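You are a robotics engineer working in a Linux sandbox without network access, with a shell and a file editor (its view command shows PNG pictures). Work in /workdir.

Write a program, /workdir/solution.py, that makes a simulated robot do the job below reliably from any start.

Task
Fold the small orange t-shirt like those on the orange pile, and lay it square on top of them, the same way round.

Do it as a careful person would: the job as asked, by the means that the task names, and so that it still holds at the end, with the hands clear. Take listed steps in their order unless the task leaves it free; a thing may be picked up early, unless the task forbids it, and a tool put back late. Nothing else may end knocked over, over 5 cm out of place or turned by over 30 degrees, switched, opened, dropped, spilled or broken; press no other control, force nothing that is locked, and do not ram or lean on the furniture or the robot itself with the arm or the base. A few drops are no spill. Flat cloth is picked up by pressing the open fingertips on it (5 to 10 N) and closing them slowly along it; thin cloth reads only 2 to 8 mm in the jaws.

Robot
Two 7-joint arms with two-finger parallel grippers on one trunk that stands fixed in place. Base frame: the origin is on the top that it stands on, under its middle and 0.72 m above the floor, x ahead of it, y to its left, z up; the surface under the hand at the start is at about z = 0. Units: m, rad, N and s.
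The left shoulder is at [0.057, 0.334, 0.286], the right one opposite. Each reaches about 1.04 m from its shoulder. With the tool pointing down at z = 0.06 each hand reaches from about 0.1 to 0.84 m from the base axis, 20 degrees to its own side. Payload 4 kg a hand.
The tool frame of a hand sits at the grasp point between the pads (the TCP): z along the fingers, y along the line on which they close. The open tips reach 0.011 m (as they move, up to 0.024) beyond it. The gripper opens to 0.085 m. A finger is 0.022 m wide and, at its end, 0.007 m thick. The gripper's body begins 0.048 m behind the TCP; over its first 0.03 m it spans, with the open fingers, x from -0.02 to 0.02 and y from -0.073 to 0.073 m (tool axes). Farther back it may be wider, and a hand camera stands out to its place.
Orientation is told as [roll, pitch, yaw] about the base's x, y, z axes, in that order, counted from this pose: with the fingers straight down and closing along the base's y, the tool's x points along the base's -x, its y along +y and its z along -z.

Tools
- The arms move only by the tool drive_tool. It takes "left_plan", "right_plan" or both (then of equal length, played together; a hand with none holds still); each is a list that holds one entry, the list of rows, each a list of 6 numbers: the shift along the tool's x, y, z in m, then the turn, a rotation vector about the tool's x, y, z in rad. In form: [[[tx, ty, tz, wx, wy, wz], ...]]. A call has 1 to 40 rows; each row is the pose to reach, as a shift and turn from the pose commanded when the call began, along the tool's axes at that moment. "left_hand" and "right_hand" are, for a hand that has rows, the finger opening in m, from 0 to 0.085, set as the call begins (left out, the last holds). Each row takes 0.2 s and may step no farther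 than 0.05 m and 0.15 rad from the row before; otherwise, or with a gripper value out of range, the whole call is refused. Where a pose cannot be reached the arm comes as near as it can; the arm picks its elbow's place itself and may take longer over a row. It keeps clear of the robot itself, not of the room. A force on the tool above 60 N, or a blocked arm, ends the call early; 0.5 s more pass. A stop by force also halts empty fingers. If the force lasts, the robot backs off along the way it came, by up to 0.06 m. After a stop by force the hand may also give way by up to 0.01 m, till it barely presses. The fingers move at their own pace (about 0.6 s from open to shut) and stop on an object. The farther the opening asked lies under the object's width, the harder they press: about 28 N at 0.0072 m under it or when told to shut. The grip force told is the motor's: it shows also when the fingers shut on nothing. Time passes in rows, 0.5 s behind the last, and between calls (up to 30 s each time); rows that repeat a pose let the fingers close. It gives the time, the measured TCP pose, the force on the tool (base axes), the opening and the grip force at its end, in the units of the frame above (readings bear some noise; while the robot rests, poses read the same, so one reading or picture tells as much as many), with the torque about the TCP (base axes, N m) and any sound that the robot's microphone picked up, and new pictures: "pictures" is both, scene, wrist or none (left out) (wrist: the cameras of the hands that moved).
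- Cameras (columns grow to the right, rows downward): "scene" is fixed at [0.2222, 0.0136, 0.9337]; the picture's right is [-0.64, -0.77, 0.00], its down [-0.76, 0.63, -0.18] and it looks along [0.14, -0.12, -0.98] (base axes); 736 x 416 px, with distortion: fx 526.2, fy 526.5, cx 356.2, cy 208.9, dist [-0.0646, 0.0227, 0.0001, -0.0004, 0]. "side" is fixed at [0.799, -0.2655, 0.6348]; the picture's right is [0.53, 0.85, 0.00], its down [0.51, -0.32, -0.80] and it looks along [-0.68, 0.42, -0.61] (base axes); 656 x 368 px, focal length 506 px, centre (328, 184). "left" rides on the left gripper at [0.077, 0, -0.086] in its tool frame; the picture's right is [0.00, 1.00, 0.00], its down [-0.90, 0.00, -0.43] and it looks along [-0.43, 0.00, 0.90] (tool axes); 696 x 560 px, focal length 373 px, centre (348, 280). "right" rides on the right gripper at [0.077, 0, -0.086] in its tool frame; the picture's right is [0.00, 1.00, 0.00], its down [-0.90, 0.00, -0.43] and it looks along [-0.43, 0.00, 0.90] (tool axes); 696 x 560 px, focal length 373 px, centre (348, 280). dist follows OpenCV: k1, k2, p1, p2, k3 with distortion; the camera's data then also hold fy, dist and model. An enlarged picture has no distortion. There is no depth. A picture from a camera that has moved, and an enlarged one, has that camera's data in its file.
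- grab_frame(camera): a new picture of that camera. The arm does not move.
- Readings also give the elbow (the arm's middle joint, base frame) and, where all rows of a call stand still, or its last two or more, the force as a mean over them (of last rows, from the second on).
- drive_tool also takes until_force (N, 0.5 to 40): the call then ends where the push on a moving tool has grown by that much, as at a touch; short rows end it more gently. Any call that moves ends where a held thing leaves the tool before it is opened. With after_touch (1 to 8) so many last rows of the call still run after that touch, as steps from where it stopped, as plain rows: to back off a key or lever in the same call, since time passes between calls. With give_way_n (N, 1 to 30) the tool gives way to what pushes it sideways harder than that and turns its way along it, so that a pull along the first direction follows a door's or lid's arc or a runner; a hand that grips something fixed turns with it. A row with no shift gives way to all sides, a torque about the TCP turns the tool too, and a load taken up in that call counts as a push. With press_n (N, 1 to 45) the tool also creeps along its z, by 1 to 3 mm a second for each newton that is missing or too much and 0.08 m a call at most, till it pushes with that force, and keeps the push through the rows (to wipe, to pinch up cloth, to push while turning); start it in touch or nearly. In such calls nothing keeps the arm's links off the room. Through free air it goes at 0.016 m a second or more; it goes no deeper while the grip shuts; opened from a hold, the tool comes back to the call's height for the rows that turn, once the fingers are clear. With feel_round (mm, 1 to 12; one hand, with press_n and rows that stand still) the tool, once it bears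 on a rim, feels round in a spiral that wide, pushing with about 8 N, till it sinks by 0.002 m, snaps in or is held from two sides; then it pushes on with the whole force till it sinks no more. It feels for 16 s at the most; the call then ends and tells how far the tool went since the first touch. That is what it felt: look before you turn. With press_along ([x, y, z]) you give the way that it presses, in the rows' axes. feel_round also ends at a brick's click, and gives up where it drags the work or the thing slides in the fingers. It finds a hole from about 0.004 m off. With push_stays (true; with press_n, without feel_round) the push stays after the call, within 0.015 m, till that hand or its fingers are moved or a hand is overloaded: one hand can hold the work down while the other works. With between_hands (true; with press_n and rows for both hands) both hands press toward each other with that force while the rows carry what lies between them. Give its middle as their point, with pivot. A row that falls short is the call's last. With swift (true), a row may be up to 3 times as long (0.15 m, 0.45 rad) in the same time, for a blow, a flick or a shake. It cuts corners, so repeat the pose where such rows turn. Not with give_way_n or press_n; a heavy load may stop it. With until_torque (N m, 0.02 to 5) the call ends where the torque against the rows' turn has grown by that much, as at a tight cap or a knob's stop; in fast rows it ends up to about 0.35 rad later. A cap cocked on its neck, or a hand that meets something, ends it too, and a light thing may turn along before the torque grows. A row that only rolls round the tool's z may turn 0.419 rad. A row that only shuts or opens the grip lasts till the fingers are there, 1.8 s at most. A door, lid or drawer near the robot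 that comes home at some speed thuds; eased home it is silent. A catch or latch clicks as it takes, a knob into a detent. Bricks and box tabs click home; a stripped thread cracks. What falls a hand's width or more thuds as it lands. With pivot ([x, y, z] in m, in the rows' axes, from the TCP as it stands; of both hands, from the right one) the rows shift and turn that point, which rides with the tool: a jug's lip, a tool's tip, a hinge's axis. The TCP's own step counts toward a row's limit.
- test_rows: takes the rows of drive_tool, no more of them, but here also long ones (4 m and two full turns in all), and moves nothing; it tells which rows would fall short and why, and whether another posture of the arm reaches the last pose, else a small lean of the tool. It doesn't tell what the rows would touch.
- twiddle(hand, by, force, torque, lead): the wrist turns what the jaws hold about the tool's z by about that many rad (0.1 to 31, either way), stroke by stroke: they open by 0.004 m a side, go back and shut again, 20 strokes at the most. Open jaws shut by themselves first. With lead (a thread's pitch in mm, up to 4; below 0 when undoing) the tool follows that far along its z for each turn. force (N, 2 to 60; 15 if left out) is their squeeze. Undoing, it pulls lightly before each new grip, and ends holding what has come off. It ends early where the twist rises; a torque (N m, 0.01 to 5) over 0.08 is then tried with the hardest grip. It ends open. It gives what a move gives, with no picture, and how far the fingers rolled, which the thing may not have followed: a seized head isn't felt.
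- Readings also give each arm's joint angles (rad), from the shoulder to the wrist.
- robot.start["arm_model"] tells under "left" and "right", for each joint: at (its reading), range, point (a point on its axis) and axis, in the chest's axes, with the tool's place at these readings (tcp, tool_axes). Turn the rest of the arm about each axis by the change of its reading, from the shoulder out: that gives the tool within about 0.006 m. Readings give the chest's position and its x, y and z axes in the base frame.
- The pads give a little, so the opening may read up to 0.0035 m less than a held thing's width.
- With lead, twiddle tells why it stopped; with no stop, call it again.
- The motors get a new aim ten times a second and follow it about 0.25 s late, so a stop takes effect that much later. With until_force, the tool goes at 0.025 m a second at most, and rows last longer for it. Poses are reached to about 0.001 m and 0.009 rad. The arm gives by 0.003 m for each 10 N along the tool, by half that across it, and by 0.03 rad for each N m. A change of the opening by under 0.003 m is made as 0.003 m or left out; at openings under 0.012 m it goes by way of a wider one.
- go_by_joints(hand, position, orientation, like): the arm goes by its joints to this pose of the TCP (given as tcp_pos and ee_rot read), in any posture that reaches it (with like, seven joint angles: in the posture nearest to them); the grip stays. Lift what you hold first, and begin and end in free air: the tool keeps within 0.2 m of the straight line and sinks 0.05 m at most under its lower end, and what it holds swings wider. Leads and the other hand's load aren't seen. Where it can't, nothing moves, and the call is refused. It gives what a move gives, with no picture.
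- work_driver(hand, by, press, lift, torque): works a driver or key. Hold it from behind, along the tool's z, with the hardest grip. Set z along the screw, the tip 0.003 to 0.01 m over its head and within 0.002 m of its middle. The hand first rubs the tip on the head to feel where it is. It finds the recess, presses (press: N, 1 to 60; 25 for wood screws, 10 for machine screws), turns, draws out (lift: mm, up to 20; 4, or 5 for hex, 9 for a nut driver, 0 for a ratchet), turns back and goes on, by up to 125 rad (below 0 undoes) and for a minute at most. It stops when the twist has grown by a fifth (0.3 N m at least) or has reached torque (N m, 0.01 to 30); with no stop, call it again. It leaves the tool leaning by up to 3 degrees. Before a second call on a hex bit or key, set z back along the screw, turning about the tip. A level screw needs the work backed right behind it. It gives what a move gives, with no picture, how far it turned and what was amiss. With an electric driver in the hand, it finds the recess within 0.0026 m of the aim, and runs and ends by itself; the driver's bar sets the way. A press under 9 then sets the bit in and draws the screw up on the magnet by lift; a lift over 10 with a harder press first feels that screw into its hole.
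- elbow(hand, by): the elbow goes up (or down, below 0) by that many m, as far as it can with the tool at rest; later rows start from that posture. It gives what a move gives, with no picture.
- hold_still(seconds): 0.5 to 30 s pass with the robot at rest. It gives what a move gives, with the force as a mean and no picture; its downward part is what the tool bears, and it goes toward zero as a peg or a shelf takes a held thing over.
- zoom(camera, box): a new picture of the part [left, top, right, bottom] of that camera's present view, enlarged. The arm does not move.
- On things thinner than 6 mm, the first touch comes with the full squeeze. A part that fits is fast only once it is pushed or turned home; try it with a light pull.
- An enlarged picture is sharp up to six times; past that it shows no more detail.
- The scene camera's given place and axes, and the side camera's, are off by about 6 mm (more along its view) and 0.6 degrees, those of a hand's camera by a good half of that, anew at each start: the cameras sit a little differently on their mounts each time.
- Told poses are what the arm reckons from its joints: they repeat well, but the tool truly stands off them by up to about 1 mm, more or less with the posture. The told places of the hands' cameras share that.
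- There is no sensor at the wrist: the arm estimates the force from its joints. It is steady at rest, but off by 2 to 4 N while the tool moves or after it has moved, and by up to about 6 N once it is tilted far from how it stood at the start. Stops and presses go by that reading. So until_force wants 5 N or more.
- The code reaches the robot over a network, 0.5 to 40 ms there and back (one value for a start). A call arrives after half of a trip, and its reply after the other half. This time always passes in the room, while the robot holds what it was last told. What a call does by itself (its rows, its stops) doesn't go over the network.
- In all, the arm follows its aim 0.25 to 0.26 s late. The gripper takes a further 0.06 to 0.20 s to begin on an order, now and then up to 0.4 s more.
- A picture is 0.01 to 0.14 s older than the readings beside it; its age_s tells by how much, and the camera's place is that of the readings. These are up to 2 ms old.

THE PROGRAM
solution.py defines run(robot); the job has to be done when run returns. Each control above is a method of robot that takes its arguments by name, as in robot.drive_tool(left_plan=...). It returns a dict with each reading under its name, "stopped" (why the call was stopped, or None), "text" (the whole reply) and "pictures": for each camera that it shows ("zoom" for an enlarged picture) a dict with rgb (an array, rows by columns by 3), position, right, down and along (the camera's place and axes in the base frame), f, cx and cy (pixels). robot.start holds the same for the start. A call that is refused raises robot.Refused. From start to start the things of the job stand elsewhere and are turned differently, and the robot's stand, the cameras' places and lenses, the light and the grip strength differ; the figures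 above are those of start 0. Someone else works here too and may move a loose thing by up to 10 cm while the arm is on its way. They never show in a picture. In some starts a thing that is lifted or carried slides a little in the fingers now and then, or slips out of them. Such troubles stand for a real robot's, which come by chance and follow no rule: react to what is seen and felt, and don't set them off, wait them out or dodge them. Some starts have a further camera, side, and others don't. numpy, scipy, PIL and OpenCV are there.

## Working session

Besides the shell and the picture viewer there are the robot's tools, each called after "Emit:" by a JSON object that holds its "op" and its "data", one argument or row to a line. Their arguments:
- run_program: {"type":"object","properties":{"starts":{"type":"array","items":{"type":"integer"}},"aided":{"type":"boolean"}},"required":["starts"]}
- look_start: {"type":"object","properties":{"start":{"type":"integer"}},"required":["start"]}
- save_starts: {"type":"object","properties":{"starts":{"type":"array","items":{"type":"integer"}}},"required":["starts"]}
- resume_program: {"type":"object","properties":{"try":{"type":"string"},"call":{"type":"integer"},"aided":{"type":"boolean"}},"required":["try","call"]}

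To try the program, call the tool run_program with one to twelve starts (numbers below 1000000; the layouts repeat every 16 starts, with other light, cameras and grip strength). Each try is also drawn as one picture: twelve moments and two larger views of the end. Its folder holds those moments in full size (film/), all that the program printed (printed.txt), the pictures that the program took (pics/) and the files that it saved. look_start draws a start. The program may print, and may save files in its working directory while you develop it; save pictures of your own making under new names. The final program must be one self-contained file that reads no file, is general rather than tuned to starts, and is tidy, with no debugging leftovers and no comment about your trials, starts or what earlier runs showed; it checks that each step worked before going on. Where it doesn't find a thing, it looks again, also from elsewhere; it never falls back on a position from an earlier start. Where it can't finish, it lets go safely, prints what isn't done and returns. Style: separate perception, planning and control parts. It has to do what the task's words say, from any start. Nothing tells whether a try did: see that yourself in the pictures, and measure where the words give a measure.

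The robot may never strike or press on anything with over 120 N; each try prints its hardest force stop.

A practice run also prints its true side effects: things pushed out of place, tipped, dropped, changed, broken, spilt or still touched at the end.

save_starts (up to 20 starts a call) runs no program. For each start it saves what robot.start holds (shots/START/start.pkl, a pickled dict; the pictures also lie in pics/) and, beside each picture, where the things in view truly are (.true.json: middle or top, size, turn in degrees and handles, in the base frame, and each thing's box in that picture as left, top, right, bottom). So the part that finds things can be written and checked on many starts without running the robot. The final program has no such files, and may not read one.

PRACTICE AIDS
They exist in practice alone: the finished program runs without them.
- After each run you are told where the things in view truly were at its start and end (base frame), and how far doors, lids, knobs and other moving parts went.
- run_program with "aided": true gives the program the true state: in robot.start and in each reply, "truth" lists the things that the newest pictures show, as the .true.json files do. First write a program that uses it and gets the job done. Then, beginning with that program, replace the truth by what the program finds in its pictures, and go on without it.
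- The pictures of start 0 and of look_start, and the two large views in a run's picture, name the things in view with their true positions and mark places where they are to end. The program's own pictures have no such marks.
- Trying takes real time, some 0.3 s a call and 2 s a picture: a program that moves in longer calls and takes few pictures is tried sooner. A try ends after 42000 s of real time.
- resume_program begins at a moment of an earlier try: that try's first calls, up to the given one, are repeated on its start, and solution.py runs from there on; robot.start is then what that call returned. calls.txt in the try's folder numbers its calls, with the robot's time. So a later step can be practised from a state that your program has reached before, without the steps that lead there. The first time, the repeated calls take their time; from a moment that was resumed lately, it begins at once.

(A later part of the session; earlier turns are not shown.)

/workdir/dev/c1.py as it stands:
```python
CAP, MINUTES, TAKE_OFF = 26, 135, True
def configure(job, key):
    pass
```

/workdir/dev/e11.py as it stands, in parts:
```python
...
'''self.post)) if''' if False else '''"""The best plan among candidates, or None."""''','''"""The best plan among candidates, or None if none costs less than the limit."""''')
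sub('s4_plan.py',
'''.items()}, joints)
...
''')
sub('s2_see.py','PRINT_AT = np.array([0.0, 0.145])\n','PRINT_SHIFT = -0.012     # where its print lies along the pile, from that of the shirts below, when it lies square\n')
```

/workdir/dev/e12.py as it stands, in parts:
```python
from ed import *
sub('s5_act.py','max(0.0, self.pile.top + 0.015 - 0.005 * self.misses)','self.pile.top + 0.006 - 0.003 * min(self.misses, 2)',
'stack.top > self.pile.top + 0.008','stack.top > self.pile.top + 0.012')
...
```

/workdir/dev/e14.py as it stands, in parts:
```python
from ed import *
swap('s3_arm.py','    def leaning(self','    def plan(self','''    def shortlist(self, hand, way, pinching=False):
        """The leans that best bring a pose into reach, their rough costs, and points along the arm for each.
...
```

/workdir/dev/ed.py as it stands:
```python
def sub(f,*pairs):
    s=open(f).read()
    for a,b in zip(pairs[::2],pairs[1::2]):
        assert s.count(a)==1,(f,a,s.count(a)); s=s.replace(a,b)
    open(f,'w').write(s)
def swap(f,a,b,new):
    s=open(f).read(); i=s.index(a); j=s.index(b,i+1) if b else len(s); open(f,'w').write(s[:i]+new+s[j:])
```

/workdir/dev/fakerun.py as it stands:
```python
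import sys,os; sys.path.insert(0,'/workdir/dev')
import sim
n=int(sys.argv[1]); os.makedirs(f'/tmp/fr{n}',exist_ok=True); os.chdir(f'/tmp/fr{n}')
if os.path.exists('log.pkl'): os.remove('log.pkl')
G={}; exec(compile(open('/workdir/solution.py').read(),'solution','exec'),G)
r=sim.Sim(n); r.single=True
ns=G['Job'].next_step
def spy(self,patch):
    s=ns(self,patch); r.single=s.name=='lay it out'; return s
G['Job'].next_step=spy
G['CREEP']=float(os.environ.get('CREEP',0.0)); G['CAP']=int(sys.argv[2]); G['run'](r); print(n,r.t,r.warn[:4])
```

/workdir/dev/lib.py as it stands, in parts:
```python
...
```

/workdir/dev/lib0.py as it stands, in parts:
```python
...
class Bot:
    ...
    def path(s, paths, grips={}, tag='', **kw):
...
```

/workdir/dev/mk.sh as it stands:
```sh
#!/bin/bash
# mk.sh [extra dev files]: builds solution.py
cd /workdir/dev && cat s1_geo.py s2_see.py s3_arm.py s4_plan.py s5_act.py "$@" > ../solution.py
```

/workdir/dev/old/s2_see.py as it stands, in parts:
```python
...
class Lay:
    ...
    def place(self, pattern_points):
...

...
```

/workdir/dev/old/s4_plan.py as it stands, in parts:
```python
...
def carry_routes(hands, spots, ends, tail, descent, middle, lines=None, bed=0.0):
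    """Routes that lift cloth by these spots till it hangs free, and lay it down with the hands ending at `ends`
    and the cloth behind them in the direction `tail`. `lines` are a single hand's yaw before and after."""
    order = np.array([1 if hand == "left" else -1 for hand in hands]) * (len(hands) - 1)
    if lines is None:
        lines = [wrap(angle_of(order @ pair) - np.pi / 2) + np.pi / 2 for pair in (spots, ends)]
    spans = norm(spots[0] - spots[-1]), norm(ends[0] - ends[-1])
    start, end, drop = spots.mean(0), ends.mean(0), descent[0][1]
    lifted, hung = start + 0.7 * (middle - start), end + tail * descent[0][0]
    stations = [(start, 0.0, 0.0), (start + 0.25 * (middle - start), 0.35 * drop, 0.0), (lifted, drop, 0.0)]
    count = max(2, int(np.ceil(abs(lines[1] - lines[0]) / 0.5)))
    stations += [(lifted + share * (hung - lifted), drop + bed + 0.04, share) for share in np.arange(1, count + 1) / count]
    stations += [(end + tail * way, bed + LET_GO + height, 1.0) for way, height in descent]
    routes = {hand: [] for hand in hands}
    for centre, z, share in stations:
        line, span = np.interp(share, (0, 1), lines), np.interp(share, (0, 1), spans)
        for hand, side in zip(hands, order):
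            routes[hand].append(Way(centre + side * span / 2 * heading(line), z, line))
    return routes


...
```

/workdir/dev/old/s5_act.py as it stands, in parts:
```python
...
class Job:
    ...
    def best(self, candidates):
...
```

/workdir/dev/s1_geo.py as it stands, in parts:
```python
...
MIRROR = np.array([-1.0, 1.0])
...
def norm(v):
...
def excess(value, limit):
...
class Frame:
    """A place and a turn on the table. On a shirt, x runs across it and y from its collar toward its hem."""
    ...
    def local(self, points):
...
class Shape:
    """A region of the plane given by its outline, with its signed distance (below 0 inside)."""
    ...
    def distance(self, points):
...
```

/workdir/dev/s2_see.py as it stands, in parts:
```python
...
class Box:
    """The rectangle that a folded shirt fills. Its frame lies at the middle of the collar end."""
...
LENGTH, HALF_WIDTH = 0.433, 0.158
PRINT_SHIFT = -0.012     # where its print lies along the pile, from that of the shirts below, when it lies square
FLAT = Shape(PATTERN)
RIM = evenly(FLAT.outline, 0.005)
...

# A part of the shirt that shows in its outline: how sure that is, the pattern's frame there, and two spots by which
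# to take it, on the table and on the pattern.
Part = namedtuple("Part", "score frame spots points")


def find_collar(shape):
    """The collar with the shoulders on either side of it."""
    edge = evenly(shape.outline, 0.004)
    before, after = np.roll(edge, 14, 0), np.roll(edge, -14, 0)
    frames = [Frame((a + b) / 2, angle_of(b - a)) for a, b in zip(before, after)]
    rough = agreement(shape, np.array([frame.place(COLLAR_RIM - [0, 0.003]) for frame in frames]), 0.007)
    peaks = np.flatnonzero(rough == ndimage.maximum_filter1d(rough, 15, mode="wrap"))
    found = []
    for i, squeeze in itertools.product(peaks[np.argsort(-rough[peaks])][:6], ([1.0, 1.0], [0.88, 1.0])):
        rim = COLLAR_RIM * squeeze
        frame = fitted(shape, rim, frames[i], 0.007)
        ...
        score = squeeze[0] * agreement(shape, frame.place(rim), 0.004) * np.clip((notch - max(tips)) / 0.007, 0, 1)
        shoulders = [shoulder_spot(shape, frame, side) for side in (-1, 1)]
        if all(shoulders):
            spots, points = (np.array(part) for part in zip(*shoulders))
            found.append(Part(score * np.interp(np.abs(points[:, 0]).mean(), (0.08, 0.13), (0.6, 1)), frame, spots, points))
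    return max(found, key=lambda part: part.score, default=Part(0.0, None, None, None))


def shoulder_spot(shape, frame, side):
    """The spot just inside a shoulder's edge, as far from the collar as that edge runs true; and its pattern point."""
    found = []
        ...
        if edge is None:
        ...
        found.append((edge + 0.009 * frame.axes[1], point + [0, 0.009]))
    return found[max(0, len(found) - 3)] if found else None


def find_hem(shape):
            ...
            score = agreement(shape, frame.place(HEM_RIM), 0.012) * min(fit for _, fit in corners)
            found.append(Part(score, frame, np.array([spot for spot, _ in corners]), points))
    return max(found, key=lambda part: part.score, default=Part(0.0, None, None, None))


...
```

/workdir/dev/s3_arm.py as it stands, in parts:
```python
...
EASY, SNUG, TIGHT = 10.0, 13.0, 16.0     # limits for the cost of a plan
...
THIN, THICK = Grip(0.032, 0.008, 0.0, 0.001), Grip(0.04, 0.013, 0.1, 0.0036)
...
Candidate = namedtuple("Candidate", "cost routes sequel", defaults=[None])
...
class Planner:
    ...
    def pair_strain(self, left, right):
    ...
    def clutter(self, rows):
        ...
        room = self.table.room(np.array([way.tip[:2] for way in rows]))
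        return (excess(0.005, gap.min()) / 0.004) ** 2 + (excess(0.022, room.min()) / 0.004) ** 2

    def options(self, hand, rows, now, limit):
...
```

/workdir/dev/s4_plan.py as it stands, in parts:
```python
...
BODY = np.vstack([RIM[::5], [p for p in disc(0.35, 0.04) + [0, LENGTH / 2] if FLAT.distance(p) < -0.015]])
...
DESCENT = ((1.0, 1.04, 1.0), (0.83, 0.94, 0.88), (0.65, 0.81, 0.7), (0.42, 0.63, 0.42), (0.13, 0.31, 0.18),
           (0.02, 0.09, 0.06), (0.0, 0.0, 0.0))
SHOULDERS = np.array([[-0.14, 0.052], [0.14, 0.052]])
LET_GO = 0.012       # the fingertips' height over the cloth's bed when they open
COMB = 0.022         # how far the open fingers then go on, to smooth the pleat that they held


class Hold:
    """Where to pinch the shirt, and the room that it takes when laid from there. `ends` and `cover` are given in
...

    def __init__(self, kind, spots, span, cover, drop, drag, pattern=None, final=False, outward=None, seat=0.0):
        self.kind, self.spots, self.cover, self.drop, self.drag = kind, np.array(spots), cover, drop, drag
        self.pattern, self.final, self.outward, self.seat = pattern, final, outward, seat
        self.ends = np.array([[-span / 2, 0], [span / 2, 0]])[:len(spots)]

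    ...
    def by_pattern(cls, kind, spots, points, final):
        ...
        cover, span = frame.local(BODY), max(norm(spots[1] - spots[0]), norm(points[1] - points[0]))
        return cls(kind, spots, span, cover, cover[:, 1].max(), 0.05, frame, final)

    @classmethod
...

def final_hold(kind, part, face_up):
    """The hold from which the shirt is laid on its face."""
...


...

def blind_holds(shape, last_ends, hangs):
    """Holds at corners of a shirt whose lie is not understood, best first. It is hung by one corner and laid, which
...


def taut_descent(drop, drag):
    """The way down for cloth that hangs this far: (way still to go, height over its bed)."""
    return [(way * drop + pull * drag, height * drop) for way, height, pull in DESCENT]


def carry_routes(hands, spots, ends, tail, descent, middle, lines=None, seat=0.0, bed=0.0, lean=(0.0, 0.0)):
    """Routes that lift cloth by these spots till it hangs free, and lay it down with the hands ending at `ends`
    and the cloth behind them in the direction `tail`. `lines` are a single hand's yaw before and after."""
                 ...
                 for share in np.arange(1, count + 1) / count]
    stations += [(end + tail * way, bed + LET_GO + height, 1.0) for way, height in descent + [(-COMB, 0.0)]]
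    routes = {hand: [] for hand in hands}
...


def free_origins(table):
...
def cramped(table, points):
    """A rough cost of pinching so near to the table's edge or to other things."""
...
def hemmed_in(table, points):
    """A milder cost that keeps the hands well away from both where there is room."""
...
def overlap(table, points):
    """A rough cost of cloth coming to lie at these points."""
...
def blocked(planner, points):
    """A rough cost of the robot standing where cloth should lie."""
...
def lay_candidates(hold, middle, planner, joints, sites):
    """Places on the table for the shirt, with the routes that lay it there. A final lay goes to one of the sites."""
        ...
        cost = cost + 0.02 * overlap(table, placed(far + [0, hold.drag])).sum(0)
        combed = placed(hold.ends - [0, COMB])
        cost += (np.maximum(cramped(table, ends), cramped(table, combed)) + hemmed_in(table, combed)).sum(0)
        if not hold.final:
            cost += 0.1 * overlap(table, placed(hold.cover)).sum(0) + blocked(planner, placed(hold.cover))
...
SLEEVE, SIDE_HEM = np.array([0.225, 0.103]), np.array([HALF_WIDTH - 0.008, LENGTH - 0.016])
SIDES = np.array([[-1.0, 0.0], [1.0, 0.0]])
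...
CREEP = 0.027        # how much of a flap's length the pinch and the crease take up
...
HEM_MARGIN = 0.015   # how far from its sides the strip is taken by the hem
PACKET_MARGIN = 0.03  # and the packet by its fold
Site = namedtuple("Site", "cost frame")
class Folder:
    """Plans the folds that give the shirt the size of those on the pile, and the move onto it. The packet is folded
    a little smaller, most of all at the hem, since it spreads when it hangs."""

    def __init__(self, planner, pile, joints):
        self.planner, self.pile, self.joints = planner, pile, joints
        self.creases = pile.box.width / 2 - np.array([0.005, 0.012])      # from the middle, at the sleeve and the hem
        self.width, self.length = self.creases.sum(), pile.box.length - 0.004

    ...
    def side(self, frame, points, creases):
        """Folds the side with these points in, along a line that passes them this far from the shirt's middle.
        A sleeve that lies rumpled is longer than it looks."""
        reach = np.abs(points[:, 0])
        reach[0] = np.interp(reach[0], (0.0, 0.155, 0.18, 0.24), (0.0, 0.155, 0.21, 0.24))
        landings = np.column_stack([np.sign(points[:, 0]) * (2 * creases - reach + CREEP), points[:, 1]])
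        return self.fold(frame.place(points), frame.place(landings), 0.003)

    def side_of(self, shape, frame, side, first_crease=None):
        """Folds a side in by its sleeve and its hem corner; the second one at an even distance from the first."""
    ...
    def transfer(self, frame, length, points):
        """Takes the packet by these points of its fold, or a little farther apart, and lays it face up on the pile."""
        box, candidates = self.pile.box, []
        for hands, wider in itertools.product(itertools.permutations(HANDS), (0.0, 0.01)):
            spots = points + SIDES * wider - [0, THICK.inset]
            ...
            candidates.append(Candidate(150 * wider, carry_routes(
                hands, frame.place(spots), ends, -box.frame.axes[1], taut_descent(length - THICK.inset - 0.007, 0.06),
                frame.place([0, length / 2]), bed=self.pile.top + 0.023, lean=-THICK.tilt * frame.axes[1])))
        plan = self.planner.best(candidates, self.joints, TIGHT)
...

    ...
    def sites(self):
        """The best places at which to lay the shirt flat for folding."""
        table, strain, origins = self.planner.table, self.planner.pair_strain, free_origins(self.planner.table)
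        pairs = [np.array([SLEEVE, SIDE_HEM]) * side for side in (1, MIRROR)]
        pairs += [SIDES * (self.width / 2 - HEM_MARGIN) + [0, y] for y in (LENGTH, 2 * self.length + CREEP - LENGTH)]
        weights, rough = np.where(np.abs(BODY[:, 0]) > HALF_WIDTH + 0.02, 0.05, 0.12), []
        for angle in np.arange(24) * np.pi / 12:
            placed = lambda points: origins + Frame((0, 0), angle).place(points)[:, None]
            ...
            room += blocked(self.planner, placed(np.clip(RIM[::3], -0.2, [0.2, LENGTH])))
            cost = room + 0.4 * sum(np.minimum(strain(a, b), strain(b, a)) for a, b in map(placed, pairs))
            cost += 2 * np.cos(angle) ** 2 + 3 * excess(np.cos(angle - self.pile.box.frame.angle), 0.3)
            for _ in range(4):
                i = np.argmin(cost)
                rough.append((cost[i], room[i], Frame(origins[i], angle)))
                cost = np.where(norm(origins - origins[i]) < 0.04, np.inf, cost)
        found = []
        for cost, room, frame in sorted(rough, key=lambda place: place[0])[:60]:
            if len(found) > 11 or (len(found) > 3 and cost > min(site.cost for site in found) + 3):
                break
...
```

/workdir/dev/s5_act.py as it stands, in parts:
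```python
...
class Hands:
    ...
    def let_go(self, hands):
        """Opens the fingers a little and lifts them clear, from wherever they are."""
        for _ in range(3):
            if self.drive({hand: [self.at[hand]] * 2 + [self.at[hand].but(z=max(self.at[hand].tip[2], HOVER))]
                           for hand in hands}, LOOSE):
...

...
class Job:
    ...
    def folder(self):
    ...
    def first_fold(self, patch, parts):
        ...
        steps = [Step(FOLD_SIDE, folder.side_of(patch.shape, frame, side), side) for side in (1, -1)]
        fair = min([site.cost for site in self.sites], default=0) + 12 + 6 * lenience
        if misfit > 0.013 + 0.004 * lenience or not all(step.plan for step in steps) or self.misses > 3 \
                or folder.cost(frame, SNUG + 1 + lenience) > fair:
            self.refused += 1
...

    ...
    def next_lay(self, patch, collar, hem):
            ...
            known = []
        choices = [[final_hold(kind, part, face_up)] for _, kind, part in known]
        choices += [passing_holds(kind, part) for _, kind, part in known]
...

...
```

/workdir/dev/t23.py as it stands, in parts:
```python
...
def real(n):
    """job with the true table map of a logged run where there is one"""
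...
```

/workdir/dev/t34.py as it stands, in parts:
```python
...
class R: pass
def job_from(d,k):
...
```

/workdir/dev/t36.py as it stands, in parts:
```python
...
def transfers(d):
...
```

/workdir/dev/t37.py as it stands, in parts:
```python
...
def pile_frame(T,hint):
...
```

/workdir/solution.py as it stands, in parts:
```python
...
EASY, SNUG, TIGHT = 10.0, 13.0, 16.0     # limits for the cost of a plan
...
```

```bash
cd /workdir/dev; export OMP_NUM_THREADS=1 OPENBLAS_NUM_THREADS=1; cat > e15.py <<'EOF'
from ed import *
sub('s4_plan.py',
'''COMB = 0.022         # how far the open fingers then go on, to smooth the pleat that they held
''','',
'for way, height in descent + [(-COMB, 0.0)]]','for way, height in descent]',
'''def taut_descent(drop, drag):
    """The way down for cloth that hangs this far: (way still to go, height over its bed)."""
    return [(way * drop + pull * drag, height * drop) for way, height, pull in DESCENT]
''','''def taut_descent(drop, drag, comb=0.0):
    """The way down for cloth that hangs this far: (way still to go, height over its bed). The open fingers then go
    on by `comb`, to smooth the pleat that they held."""
    return [(way * drop + pull * drag, height * drop) for way, height, pull in DESCENT] + [(-comb, 0.0)]
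''',
'''        combed = placed(hold.ends - [0, COMB])
        cost += (np.maximum(cramped(table, ends), cramped(table, combed)) + hemmed_in(table, combed)).sum(0)
''','''        cost += hold.cost + (cramped(table, ends) + hemmed_in(table, ends)).sum(0)
''',
'taut_descent(length - THICK.inset - 0.007, 0.06),\n                frame.place([0, length / 2]), bed','descent,\n                frame.place([0, length / 2]), bed',
'        box, candidates = self.pile.box, []\n','        box, descent, candidates = self.pile.box, taut_descent(length - THICK.inset - 0.007, 0.06, 0.022), []\n',
'''final=False, outward=None, seat=0.0):''','''final=False, cost=0.0, outward=None, seat=0.0):''',
'''        self.pattern, self.final, self.outward, self.seat = pattern, final, outward, seat
''','''        self.pattern, self.final, self.cost, self.outward, self.seat = pattern, final, cost, outward, seat
''',
'''        return cls(kind, spots, span, cover, cover[:, 1].max(), 0.05, frame, final)
''','''        drooping = excess(SHOULDERS[1, 0], np.abs(points[:, 0])).sum()
        return cls(kind, spots, span, cover, cover[:, 1].max(), 0.05, frame, final, 60 * drooping)
''',
'''        """Folds the side with these points in, along a line that passes them this far from the shirt's middle.
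        A sleeve that lies rumpled is longer than it looks."""
        reach = np.abs(points[:, 0])
        reach[0] = np.interp(reach[0], (0.0, 0.155, 0.18, 0.24), (0.0, 0.155, 0.21, 0.24))
''','''        """Folds the side with these points in, along a line that passes them this far from the shirt's middle.
        A sleeve that lies rumpled is longer than it looks; one that lies at the table's edge is taken farther in."""
        points, reach = points.copy(), np.abs(points[:, 0])
        inward = np.outer(np.arange(0.0, excess(reach[0], 0.19) + 0.001, 0.005), [-np.sign(points[0, 0]), 0.0])
        spare = inward[np.argmin(cramped(self.planner.table, frame.place(points[0] + inward)) + 40 * norm(inward))]
        points[0] += spare
        reach[0] = np.interp(reach[0], (0.0, 0.155, 0.18, 0.24), (0.0, 0.155, 0.21, 0.24)) - norm(spare)
''')
swap('s4_plan.py','def final_hold(','def blind_holds(','''def final_holds(kind, part, face_up):
    """The holds from which the shirt is laid on its face."""
    return [Hold.by_pattern(kind, spots, points * (MIRROR if face_up else 1), True) for spots, points in part.handles]


def passing_holds(kind, part):
    """Holds from which the shirt is laid either side up, to be taken by its shoulders next."""
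    return [Hold.by_pattern(kind, spots, points * side, False) for spots, points in part.handles for side in (1, MIRROR)]


''')
sub('s5_act.py','[[final_hold(kind, part, face_up)] for _','[final_holds(kind, part, face_up) for _')
sub('s2_see.py',
'''# A part of the shirt that shows in its outline: how sure that is, the pattern's frame there, and two spots by which
# to take it, on the table and on the pattern.
Part = namedtuple("Part", "score frame spots points")
''','''# A part of the shirt that shows in its outline: how sure that is, the pattern's frame there, and pairs of spots by
# which to take it, each given on the table and on the pattern.
Part = namedtuple("Part", "score frame handles")
NO_PART = Part(0.0, None, [])
''',
'''        shoulders = [shoulder_spot(shape, frame, side) for side in (-1, 1)]
        if all(shoulders):
            spots, points = (np.array(part) for part in zip(*shoulders))
            found.append(Part(score * np.interp(np.abs(points[:, 0]).mean(), (0.08, 0.13), (0.6, 1)), frame, spots, points))
    return max(found, key=lambda part: part.score, default=Part(0.0, None, None, None))
''','''        handles = [np.stack(pair, 1) for pair in itertools.product(*(shoulder_spots(shape, frame, side) for side in (-1, 1)))]
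        if handles:
            found.append(Part(score * np.interp(np.abs(handles[0][1, :, 0]).mean(), (0.08, 0.13), (0.6, 1)), frame, handles))
    return max(found, key=lambda part: part.score, default=NO_PART)
''',
'''def shoulder_spot(shape, frame, side):
    """The spot just inside a shoulder's edge, as far from the collar as that edge runs true; and its pattern point."""''',
'''def shoulder_spots(shape, frame, side):
    """Spots just inside a shoulder's edge, the first as far out as that edge runs true; each with its pattern point."""''',
'''    return found[max(0, len(found) - 3)] if found else None
''','''    return found[:max(1, len(found) - 2)][::-4]
''',
'''frame, np.array([spot for spot, _ in corners]), points))
    return max(found, key=lambda part: part.score, default=Part(0.0, None, None, None))''','''frame, [(np.array([spot for spot, _ in corners]), points)]))
    return max(found, key=lambda part: part.score, default=NO_PART)''')
EOF
python e15.py; cat > t52.py <<'EOF'
"""t52.py dir step part: exhaustive site search"""
from t42 import *
job,s=job_from(sys.argv[1],int(sys.argv[2])); F=job.folder; P=job.planner; J=job.hands.joints; table=P.table
origins=free_origins(table); pairs=[np.array([SLEEVE-[.03,0],SIDE_HEM])*side for side in (1,MIRROR)]+[SIDES*(F.width/2-HEM_MARGIN)+[0,y] for y in (LENGTH,2*F.length+CREEP-LENGTH)]
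weights=np.where(np.abs(BODY[:,0])>HALF_WIDTH+0.02,0.02,0.12); R=[]
NARROW=np.array([[-.1,.035],[.1,.035]])
for angle in np.arange(48)*np.pi/24:
    placed=lambda points: origins+Frame((0,0),angle).place(points)[:,None]
    room=weights@overlap(table,placed(BODY))+0.5*cramped(table,placed(np.vstack(pairs))).sum(0)+blocked(P,placed(np.clip(RIM[::3],-0.2,[0.2,LENGTH])))
    cost=room+0.2*sum(np.minimum(P.pair_strain(a,b),P.pair_strain(b,a)) for a,b in map(placed,pairs))
    for _ in range(8):
        i=np.argmin(cost); R.append((cost[i],room[i],Frame(origins[i],angle))); cost=np.where(norm(origins-origins[i])<0.025,np.inf,cost)
def lay(frame):
    H=[Hold.by_pattern('collar',frame.place(p),p,True) for p in (SHOULDERS,NARROW,np.array([SHOULDERS[0],NARROW[1]]),np.array([NARROW[0],SHOULDERS[1]]))]
    return P.best([Candidate(h.cost,c.routes) for h in H for c in lay_candidates(h,frame.place([0,.2]),P,J,[Site(0,frame)]) if c.cost<60],J,TIGHT)
for k,(c,room,frame) in enumerate(sorted(R,key=lambda r:r[0])[:int(sys.argv[4])]):
    if k%2!=int(sys.argv[3]): continue
    steps=[partial(F.side,frame,np.array([SLEEVE,SIDE_HEM])*side,F.creases) for side in (1,MIRROR)]+[partial(F.hem,frame,SIDES*(F.creases[1]-HEM_MARGIN)+[0,LENGTH]),partial(F.transfer,frame,F.length,SIDES*(F.width/2-PACKET_MARGIN)+[0,F.length]),partial(lay,frame)]
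    out=[]
    for st in steps:
        p=st(); out.append(p and round(float(p.cost),1))
        if not p: break
    if len(out)>3: print(k,'%.0f'%np.degrees(frame.angle),frame.origin.round(2),'rough %.0f room %.0f'%(c,room),out,flush=True)
EOF
(timeout 560 python t52.py ../runs/013_start15 6 0 150 > o1.txt 2>&1 & timeout 560 python t52.py ../runs/013_start15 6 1 150 > o2.txt 2>&1; wait); cat o1.txt o2.txt | sort -k2,2n | cut -c1-150
```

```text
40 15 [ 0.32 -0.12] rough 6 room 3 [8.0, 16.7, 14.0, 3.1, 9.3]
102 22 [ 0.3  -0.14] rough 8 room 6 [1.2, 9.3, 12.9, 3.2, 14.7]
88 22 [ 0.34 -0.14] rough 7 room 6 [7.2, 5.8, 12.6, 3.1, None]
105 30 [ 0.32 -0.12] rough 8 room 5 [1.7, 10.7, 4.9, 3.4, None]
145 30 [ 0.32 -0.08] rough 9 room 5 [1.9, 13.4, 13.2, 3.6, 8.3]
26 30 [ 0.36 -0.12] rough 5 room 3 [4.3, 6.6, 5.5, 3.1, None]
6 30 [ 0.34 -0.1 ] rough 3 room 0 [1.5, 9.0, 7.0, 3.1, 6.6]
147 38 [ 0.36 -0.04] rough 9 room 5 [3.4, 9.7, 10.7, 3.4, 10.5]
15 38 [ 0.36 -0.08] rough 4 room 1 [2.0, 9.0, 6.1, 3.3, 6.6]
44 38 [ 0.38 -0.1 ] rough 6 room 4 [1.9, 5.8, 3.0, 3.3, 15.1]
45 38 [ 0.38 -0.06] rough 6 room 3 [13.8, 3.8, 6.9, 3.2, 6.2]
110 45 [ 0.4  -0.02] rough 8 room 4 [8.4, 2.6, 8.3, 3.3, 9.9]
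61 45 [ 0.4  -0.06] rough 7 room 3 [5.6, 1.3, 17.0, 3.1, 4.9]
82 112 [0.46 0.2 ] rough 7 room 4 [4.8, 10.1, 15.1, 5.0, 8.2]
13 120 [0.44 0.28] rough 4 room 1 [5.5, 1.8, 11.2, 5.1, 14.7]
42 128 [0.44 0.32] rough 6 room 5 [5.9, 4.2, 11.0, 5.4, None]
139 180 [0.22 0.3 ] rough 9 room 7 [10.6, 0.9, 7.4, 9.3, 6.8]
4 180 [0.24 0.32] rough 2 room 0 [8.0, 0.6, 14.3, 6.7, 11.5]
57 180 [0.26 0.3 ] rough 7 room 5 [4.9, 0.6, 13.7, 5.2, 2.6]
0 188 [0.22 0.32] rough 2 room 0 [5.1, 0.6, 2.8, 6.6, 6.1]
17 188 [0.22 0.36] rough 4 room 2 [4.1, 0.6, 6.3, 5.9, None]
23 188 [0.2 0.3] rough 5 room 4 [8.1, 0.7, 14.4, 8.9, 7.5]
28 188 [0.26 0.32] rough 5 room 4 [3.4, 10.5, 1.1, 6.1, 3.2]
3 188 [0.24 0.34] rough 2 room 0 [4.6, 0.6, 4.4, 5.4, 10.5]
32 188 [0.24 0.3 ] rough 6 room 5 [3.8, 0.6, 14.4, 6.8, 3.7]
39 188 [0.26 0.36] rough 6 room 4 [3.1, 11.8, 9.3, 6.4, 5.0]
8 188 [0.2  0.34] rough 3 room 1 [7.8, 0.6, 6.8, 13.6, None]
1 195 [0.18 0.32] rough 2 room 1 [5.9, 0.6, 2.6, 12.4, 5.8]
2 195 [0.2  0.34] rough 2 room 1 [4.1, 0.6, 2.4, 12.4, None]
22 195 [0.16 0.3 ] rough 5 room 4 [10.2, 0.7, 9.5, 13.6, 3.2]
56 195 [0.2 0.3] rough 7 room 6 [3.6, 0.7, 10.1, 7.7, 3.7]
9 195 [0.22 0.36] rough 3 room 2 [3.8, 6.8, 3.6, 5.3, 17.7]
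12 202 [0.18 0.34] rough 4 room 3 [2.8, 9.9, 1.6, 8.8, 6.4]
29 202 [0.14 0.3 ] rough 5 room 4 [6.1, 0.7, 1.7, 13.5, 1.0]
7 202 [0.16 0.32] rough 3 room 2 [3.4, 0.6, 2.0, 10.3, 3.7]
20 210 [0.14 0.32] rough 4 room 3 [3.6, 10.2, 2.8, 11.7, 1.4]
25 210 [0.12 0.3 ] rough 5 room 4 [11.5, 0.7, 3.8, 14.9, 1.1]
```

```bash
cd /workdir/dev; export OMP_NUM_THREADS=1 OPENBLAS_NUM_THREADS=1; cat > e16.py <<'EOF'
from ed import *
sub('s4_plan.py','pairs = [np.array([SLEEVE, SIDE_HEM]) * side for side in (1, MIRROR)]','pairs = [np.array([SLEEVE - [0.02, 0], SIDE_HEM]) * side for side in (1, MIRROR)]',
'HALF_WIDTH + 0.02, 0.05, 0.12), []\n        for angle in np.arange(24) * np.pi / 12:','HALF_WIDTH + 0.02, 0.03, 0.12), []\n        for angle in np.arange(48) * np.pi / 24:',
'cost = room + 0.4 * sum(','cost = room + 0.3 * sum(','for _ in range(4):\n                i = np.argmin(cost)','for _ in range(3):\n                i = np.argmin(cost)',
'norm(origins - origins[i]) < 0.04','norm(origins - origins[i]) < 0.035','len(found) > 11 or (len(found) > 3 and','len(found) > 15 or (len(found) > 5 and')
sub('s3_arm.py','''        return (excess(0.005, gap.min()) / 0.004) ** 2 + (excess(0.022, room.min()) / 0.004) ** 2
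''','''        short = np.array([excess(0.005, gap.min()), excess(0.022, room.min())])
        return ((short / 0.004) ** 2 + 1500 * excess(short, 0.009)).sum()
''')
EOF
python e16.py; ls ../runs | grep -E "^(009|012|013)" | tr '\n' ' '; cat > t24.py <<'EOF'
from t42 import *
import glob
for n in sys.argv[1:]:
    d=[d for d in (f'../runs/{b}_start{n}' for b in ('014','013','012')) if os.path.exists(d)]
    if d: S,L=steps(d[0]); job,s=job_from(d[0],[k for k,s in enumerate(S) if s['angle'] is None and 'free' in s][-1])
    else: r,job=real(int(n))
    t=time.time(); S=sorted(job.folder.sites(),key=lambda s:s.cost)
    print(n,'%.0fs'%(time.time()-t),len(S),*[f"{np.degrees(s.frame.angle):.0f}°{np.round(s.frame.origin,2)} {s.cost:.1f};" for s in S[:5]],'angles',sorted({round(np.degrees(s.frame.angle)) for s in S}),flush=True)
EOF
(timeout 560 python t24.py 15 0 2 9 14 > o1.txt 2>&1 & timeout 560 python t24.py 5 6 8 11 12 > o2.txt 2>&1; wait); cat o1.txt o2.txt | cut -c1-260
```

```text
009_start0 009_start1 009_start11 009_start12 009_start15 009_start2 009_start3 009_start4 009_start6 009_start7 009_start8 009_start9 012_start0 012_start1 012_start10 012_start11 012_start12 012_start15 012_start2 012_start3 012_start4 012_start5 012_start6 012_start7 013_start0 013_start1 013_start10 013_start11 013_start13 013_start15 013_start2 013_start3 013_start4 013_start5 013_start6 013_start7 15 176s 10 188°[0.22 0.32] 15.9; 202°[0.16 0.32] 18.2; 188°[0.24 0.36] 19.6; 195°[0.2  0.34] 20.0; 195°[0.22 0.38] 20.5; angles [30, 38, 45, 188, 195, 202, 210]
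0 39s 16 90°[ 0.6  -0.02] 2.8; 75°[ 0.6  -0.06] 2.9; 68°[ 0.6 -0.1] 2.9; 82°[ 0.6  -0.04] 3.1; 60°[ 0.58 -0.12] 3.3; angles [60, 68, 75, 82, 90, 98, 105, 112]
2 88s 16 98°[0.56 0.08] 3.3; 188°[0.32 0.28] 6.0; 45°[ 0.46 -0.08] 6.1; 180°[0.34 0.28] 6.4; 188°[0.28 0.28] 6.5; angles [30, 38, 45, 90, 98, 105, 180, 188, 195, 202]
9 89s 16 352°[ 0.28 -0.26] 6.0; 180°[0.3  0.24] 6.0; 188°[0.28 0.3 ] 6.1; 188°[0.28 0.26] 6.3; 345°[ 0.26 -0.26] 6.7; angles [0, 90, 180, 188, 195, 202, 345, 352]
14 67s 16 195°[0.24 0.28] 5.1; 188°[0.28 0.26] 5.2; 180°[0.28 0.26] 6.5; 0°[ 0.28 -0.22] 7.5; 202°[0.2  0.26] 7.7; angles [0, 7, 15, 22, 172, 180, 188, 195, 202, 352]
5 212s 15 45°[ 0.62 -0.42] 14.6; 52°[ 0.6  -0.36] 16.1; 60°[ 0.62 -0.38] 17.9; 338°[ 0.14 -0.3 ] 19.3; 322°[ 0.12 -0.3 ] 19.5; angles [45, 52, 60, 68, 75, 322, 330, 338, 345, 352]
6 122s 16 352°[ 0.32 -0.24] 6.0; 188°[0.32 0.24] 6.1; 180°[0.32 0.24] 7.3; 0°[ 0.32 -0.24] 7.4; 188°[0.28 0.24] 7.7; angles [0, 7, 90, 172, 180, 188, 345, 352]
8 102s 16 112°[0.6  0.08] 4.7; 98°[0.6  0.04] 5.0; 45°[ 0.48 -0.08] 5.7; 68°[0.6 0. ] 5.7; 188°[0.3  0.28] 6.0; angles [38, 45, 68, 75, 98, 105, 112, 180, 188, 352]
11 86s 16 75°[ 0.6 -0.1] 3.5; 82°[ 0.6  -0.08] 4.9; 82°[ 0.56 -0.08] 5.0; 98°[ 0.6  -0.06] 5.1; 345°[ 0.34 -0.28] 5.3; angles [60, 68, 75, 82, 90, 98, 105, 112, 158, 338, 345]
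```

```bash
cd /workdir/dev; export OMP_NUM_THREADS=1 OPENBLAS_NUM_THREADS=1; cat > t53.py <<'EOF'
"""t53.py batch starts: sizes, measured and true"""
from t37 import *
mm=lambda v:np.round(1000*np.asarray(v)).astype(int).tolist()
def small(T): return [t for t in T if 'small' in t['name']][0]
def size(m):
    c=np.array(m['corners'])[:,:2]; return mm(sorted([norm(c[1]-c[0]),norm(c[2]-c[1])]))
for n in sys.argv[2:]:
    d=f'../runs/{sys.argv[1]}_start{n}'
    for k,s,S,before,after,pics in transfers(d):
        if not after: continue
        b=Box(Shape(s['outline']),s['angle']); h=S[k-1]; st=Box(Shape(h['outline']),h['angle']) if h['angle'] is not None else b
        F,t=pile_frame(after['truth'],before['box'][1] if n!='1' else -np.pi/2); m=small(after['truth']); c=F.local(np.array(m['corners'])[:,:2])
        print(n,'pile',mm(before['box'][2:5]),'strip',mm([st.width,st.length]),size(small(h['truth'])),'packet',mm([b.width,b.length]),size(small(s['truth'])),'laid',size(m),'x',mm([c[:,0].min(),c[:,0].max()]),'y',mm([c[:,1].min(),c[:,1].max()]),'hem',mm(F.local(np.array(m['own_corners'])[:2,:2])),'neck',mm(F.local(m['neck'][:2])))
print(m)
EOF
python t53.py 013 0 1 2 3 6 7 10 11 13
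```

```text
0 pile [180, 223, 3] strip [194, 437] [192, 416] packet [198, 226] [195, 200] laid [182, 208] x [-91, 99] y [-125, 87] hem [[104, -70], [-61, -69]] neck [-5, -121]
1 pile [211, 192, 29] strip [188, 431] [162, 431] packet [195, 233] [164, 198] laid [173, 214] x [-117, 110] y [-87, 104] hem [[41, 87], [46, -53]] neck [103, 6]
2 pile [176, 219, 3] strip [192, 436] [180, 413] packet [200, 223] [198, 201] laid [186, 217] x [-90, 103] y [-125, 92] hem [[93, -79], [-53, -77]] neck [9, -124]
3 pile [178, 222, 5] strip [176, 435] [152, 427] packet [175, 232] [155, 218] laid [159, 220] x [-75, 86] y [-115, 112] hem [[39, -18], [-98, -22]] neck [5, -118]
6 pile [180, 224, 3] strip [177, 433] [178, 426] packet [186, 227] [181, 205] laid [174, 222] x [-89, 89] y [-100, 122] hem [[60, -39], [-63, -42]] neck [-9, -106]
7 pile [181, 221, 3] strip [178, 434] [154, 411] packet [189, 232] [155, 211] laid [167, 214] x [-96, 89] y [-121, 99] hem [[52, -67], [-57, -72]] neck [-7, -122]
10 pile [180, 223, 32] strip [180, 428] [166, 416] packet [185, 222] [173, 203] laid [172, 195] x [-110, 82] y [-115, 108] hem [[83, -54], [-62, -56]] neck [-14, -115]
11 pile [179, 221, 3] strip [188, 437] [188, 412] packet [192, 238] [196, 204] laid [178, 221] x [-99, 93] y [-112, 109] hem [[84, -26], [-81, -12]] neck [-6, -116]
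13 pile [182, 223, 3] strip [184, 438] [183, 416] packet [193, 237] [184, 213] laid [167, 223] x [-98, 83] y [-122, 118] hem [[112, -19], [-60, -13]] neck [-21, -119]
{'name': 'small orange t-shirt', 'centre': [0.49, 0.379, 0.055], 'corners': [[0.593, 0.451, 0.051], [0.373, 0.485, 0.036], [0.342, 0.321, 0.044], [0.579, 0.281, 0.041]], 'top_z': 0.092, 'own_corners': [[0.439, 0.267, 0.008], [0.463, 0.437, 0.047], [0.443, 0.419, 0.043], [0.414, 0.382, 0.05]], 'lies_open': 0.33, 'neck': [0.354, 0.409, 0.04]}
```

```bash
cd /workdir/dev; export OMP_NUM_THREADS=1 OPENBLAS_NUM_THREADS=1; cat > t54.py <<'EOF'
"""t54.py batch starts: widths along strip, packet and stack"""
from t37 import *
mm=lambda v:np.round(1000*np.asarray(v)).astype(int).tolist()
def widths(sh,F,ys):
    xs=np.arange(-.15,.15,.001); out=[]
    for y in ys:
        i=np.flatnonzero(sh.distance(F.place(np.c_[xs,np.full(len(xs),y)]))<0); out.append(xs[i[-1]]-xs[i[0]] if len(i) else 0)
    return mm(out)
for n in sys.argv[2:]:
    d=f'../runs/{sys.argv[1]}_start{n}'
    for k,s,S,before,after,pics in transfers(d):
        if not after: continue
        P=Shape(s['outline']); b=Box(P,s['angle']); h=S[k-1]; H=Shape(h['outline']); st=Box(H,h['angle']); A=Shape(after['outline']); B=Frame(*before['box'][:2]); a=Box(A,B.angle)
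        print(n,'strip',widths(H,st.frame,(.06,.12,.22,.32,.40)),'packet',widths(P,b.frame,(.05,.12,.2)),'stack',widths(A,a.frame,(.05,.12,.2)),mm([a.width,a.length,a.sticks_out,after['top']-before['top']]),'pile',widths(Shape(before['outline']),B,(.05,.12,.2)),'shift',mm(B.local(after['print_at'])-B.local(before['print_at'])))
EOF
python t54.py 013 0 2 3 6 7 10 11 13
```

```text
0 strip [199, 195, 195, 194, 191] packet [201, 199, 197] stack [184, 200, 186] [193, 222, 8, 33] pile [180, 182, 174] shift [-4, -41]
2 strip [190, 192, 195, 200, 190] packet [196, 202, 206] stack [194, 192, 191] [191, 225, 8, 25] pile [176, 177, 166] shift [5, -29]
3 strip [162, 170, 182, 182, 174] packet [167, 176, 186] stack [166, 185, 171] [174, 240, 15, 42] pile [183, 180, 171] shift [7, -33]
6 strip [175, 175, 177, 176, 176] packet [190, 188, 186] stack [175, 184, 176] [177, 243, 14, 34] pile [180, 183, 173] shift [-11, -18]
7 strip [171, 175, 181, 187, 178] packet [182, 190, 191] stack [185, 182, 174] [179, 221, 7, 38] pile [181, 184, 175] shift [-6, -40]
10 strip [177, 181, 179, 184, 180] packet [185, 183, 191] stack [192, 208, 184] [190, 238, 15, 30] pile [182, 182, 175] shift [-10, -19]
11 strip [182, 185, 189, 195, 189] packet [188, 191, 199] stack [182, 191, 186] [187, 243, 10, 39] pile [181, 181, 172] shift [-6, -24]
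13 strip [170, 179, 185, 186, 188] packet [190, 192, 199] stack [187, 208, 194] [193, 247, 15, 37] pile [182, 182, 176] shift [-16, -30]
```

```bash
cd /workdir/dev; export OMP_NUM_THREADS=1 OPENBLAS_NUM_THREADS=1; cat > e17.py <<'EOF'
from ed import *
sub('s4_plan.py','pile.box.width / 2 - np.array([0.005, 0.012])      # from','pile.box.width / 2 + np.array([0.005, -0.01])      # from',
'pile.box.length - 0.004','pile.box.length + 0.002',
'''The packet is folded
    a little smaller, most of all at the hem, since it spreads when it hangs."""''','''The shirt is folded
    narrower at its hem, which spreads when the packet hangs."""''')
sub('s2_see.py','PRINT_SHIFT = -0.012 ','PRINT_SHIFT = -0.02 ')
EOF
python e17.py
./mk.sh wrap.py c1.py; (UP=1 AT=188,.22,.32 timeout 560 python fakerun.py 15 5 2>&1 | tail -5) & (timeout 560 python fakerun.py 4 8 2>&1 | tail -5); wait
```

```text
tip | ends | collar | hem | hem | hem | hem | tip
4 308.7404498313082 []
collar | hem | hem | hem | hem
15 256.16150003605946 []
```

```bash
cd /workdir/dev; export OMP_NUM_THREADS=1 OPENBLAS_NUM_THREADS=1; python - <<'EOF'
from ed import *
sub('s5_act.py','''        fair = min([site.cost for site in self.sites], default=0) + 12 + 6 * lenience
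''','''        self.sites = self.sites or folder.sites()
        fair = min([site.cost for site in self.sites], default=np.inf) + 12 + 6 * lenience
''','folder.cost(frame, SNUG + 1 + lenience) > fair','folder.cost(frame, SNUG + 1 + lenience) >= fair')
EOF
./mk.sh wrap.py c1.py; cp ../solution.py old/solution_014.py; UP=1 AT=188,.22,.32 timeout 560 python fakerun.py 15 5 2>&1 | tail -5
```

```text
collar | hem | hem | hem | hem
15 256.16150003605946 []
```

```bash
cd /workdir/dev; export OMP_NUM_THREADS=1 OPENBLAS_NUM_THREADS=1; python - <<'EOF'
from show import *
S,L=steps('/tmp/fr15')
print([(e['box'],e['top']) for e in L if e['kind']=='pile'])
print([(s['short'],s['refused'],s['print_at'] is not None,round(s['cost'],1),round(s['cpu'])) for s in S if 'short' in s])
EOF
python t34.py /tmp/fr15 0 1 2>&1 | cut -c1-200 | tail -30; python show.py /tmp/fr15
```

```text
[((array([0.18383804, 0.53864166]), -1.536980472987799, np.float64(0.19100000000000017), np.float64(0.2380000000000002), 0.00239269543336372), 0.042731454506725414)]
[('collar', 1, False, np.float64(51.4), 106), ('hem', 2, False, np.float64(25.5), 17), ('hem', 2, True, np.float64(21.7), 10), ('hem', 2, True, np.float64(23.9), 10), ('hem', 2, True, np.float64(23.2), 10)]
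0 misfit 0.002 (array([0.22, 0.32]), np.float64(-172.0))
  plan 6.0
  plan None
    left 0 ['0.4+0.0+46.1 q4:0.12@15/21', '0.5+0.0+46.1 q4:0.11@15/21']
    right 0 ['0.0+0.0+56.8 q7:0.39@14/21', '0.0+0.0+56.8 q4:0.42@14/21']
    right 0 []
    left 0 ['0.0+0.0+56.8 q6:0.69@1/23', '0.0+0.0+56.8 q7:0.41@22/23']
  plan 3.1
  plan None
    left 12 ['0.4+0.0+0.0 q4:0.13@20/31', '0.4+0.0+0.0 q4:0.13@20/31']
    right 12 ['0.3+2.8+16.8 q4:0.15@6/31', '0.3+0.0+16.8 q4:0.15@6/31']
    pair 20.4 gap 0.039@8 lean [[0.1, 0.0, 0.0, 0.0], [0.1, 0.1, 0.1, 0.1]]
    right 12 ['0.0+0.0+0.0 q6:0.46@28/34', '0.0+0.0+0.0 q6:0.46@28/34']
    left 12 ['0.5+0.7+17.5 q4:0.10@23/34', '0.5+0.7+17.5 q4:0.10@23/34']
    pair 18.9 gap 0.024@2 lean [[0.1, 0.0, 0.1, 0.1], [0.0, 0.1, 0.4, 0.5]]
cost inf
1 misfit 0.024 (array([0.16, 0.31]), np.float64(-165.0))
  plan 5.2
  plan 9.2
  plan 5.7
  plan None
    left 12 ['0.4+0.0+0.0 q4:0.13@23/32', '0.4+0.0+0.0 q4:0.13@23/32']
    right 0 ['0.3+2.1+45.6 q4:0.15@6/32', '0.3+2.1+45.6 q4:0.14@6/32']
    right 12 ['0.0+0.0+0.0 q4:0.47@6/33', '0.0+0.0+0.0 q4:0.47@6/33']
    left 0 ['0.5+0.0+45.6 q4:0.10@22/33', '0.6+0.0+45.6 q4:0.09@22/33']
cost inf
```

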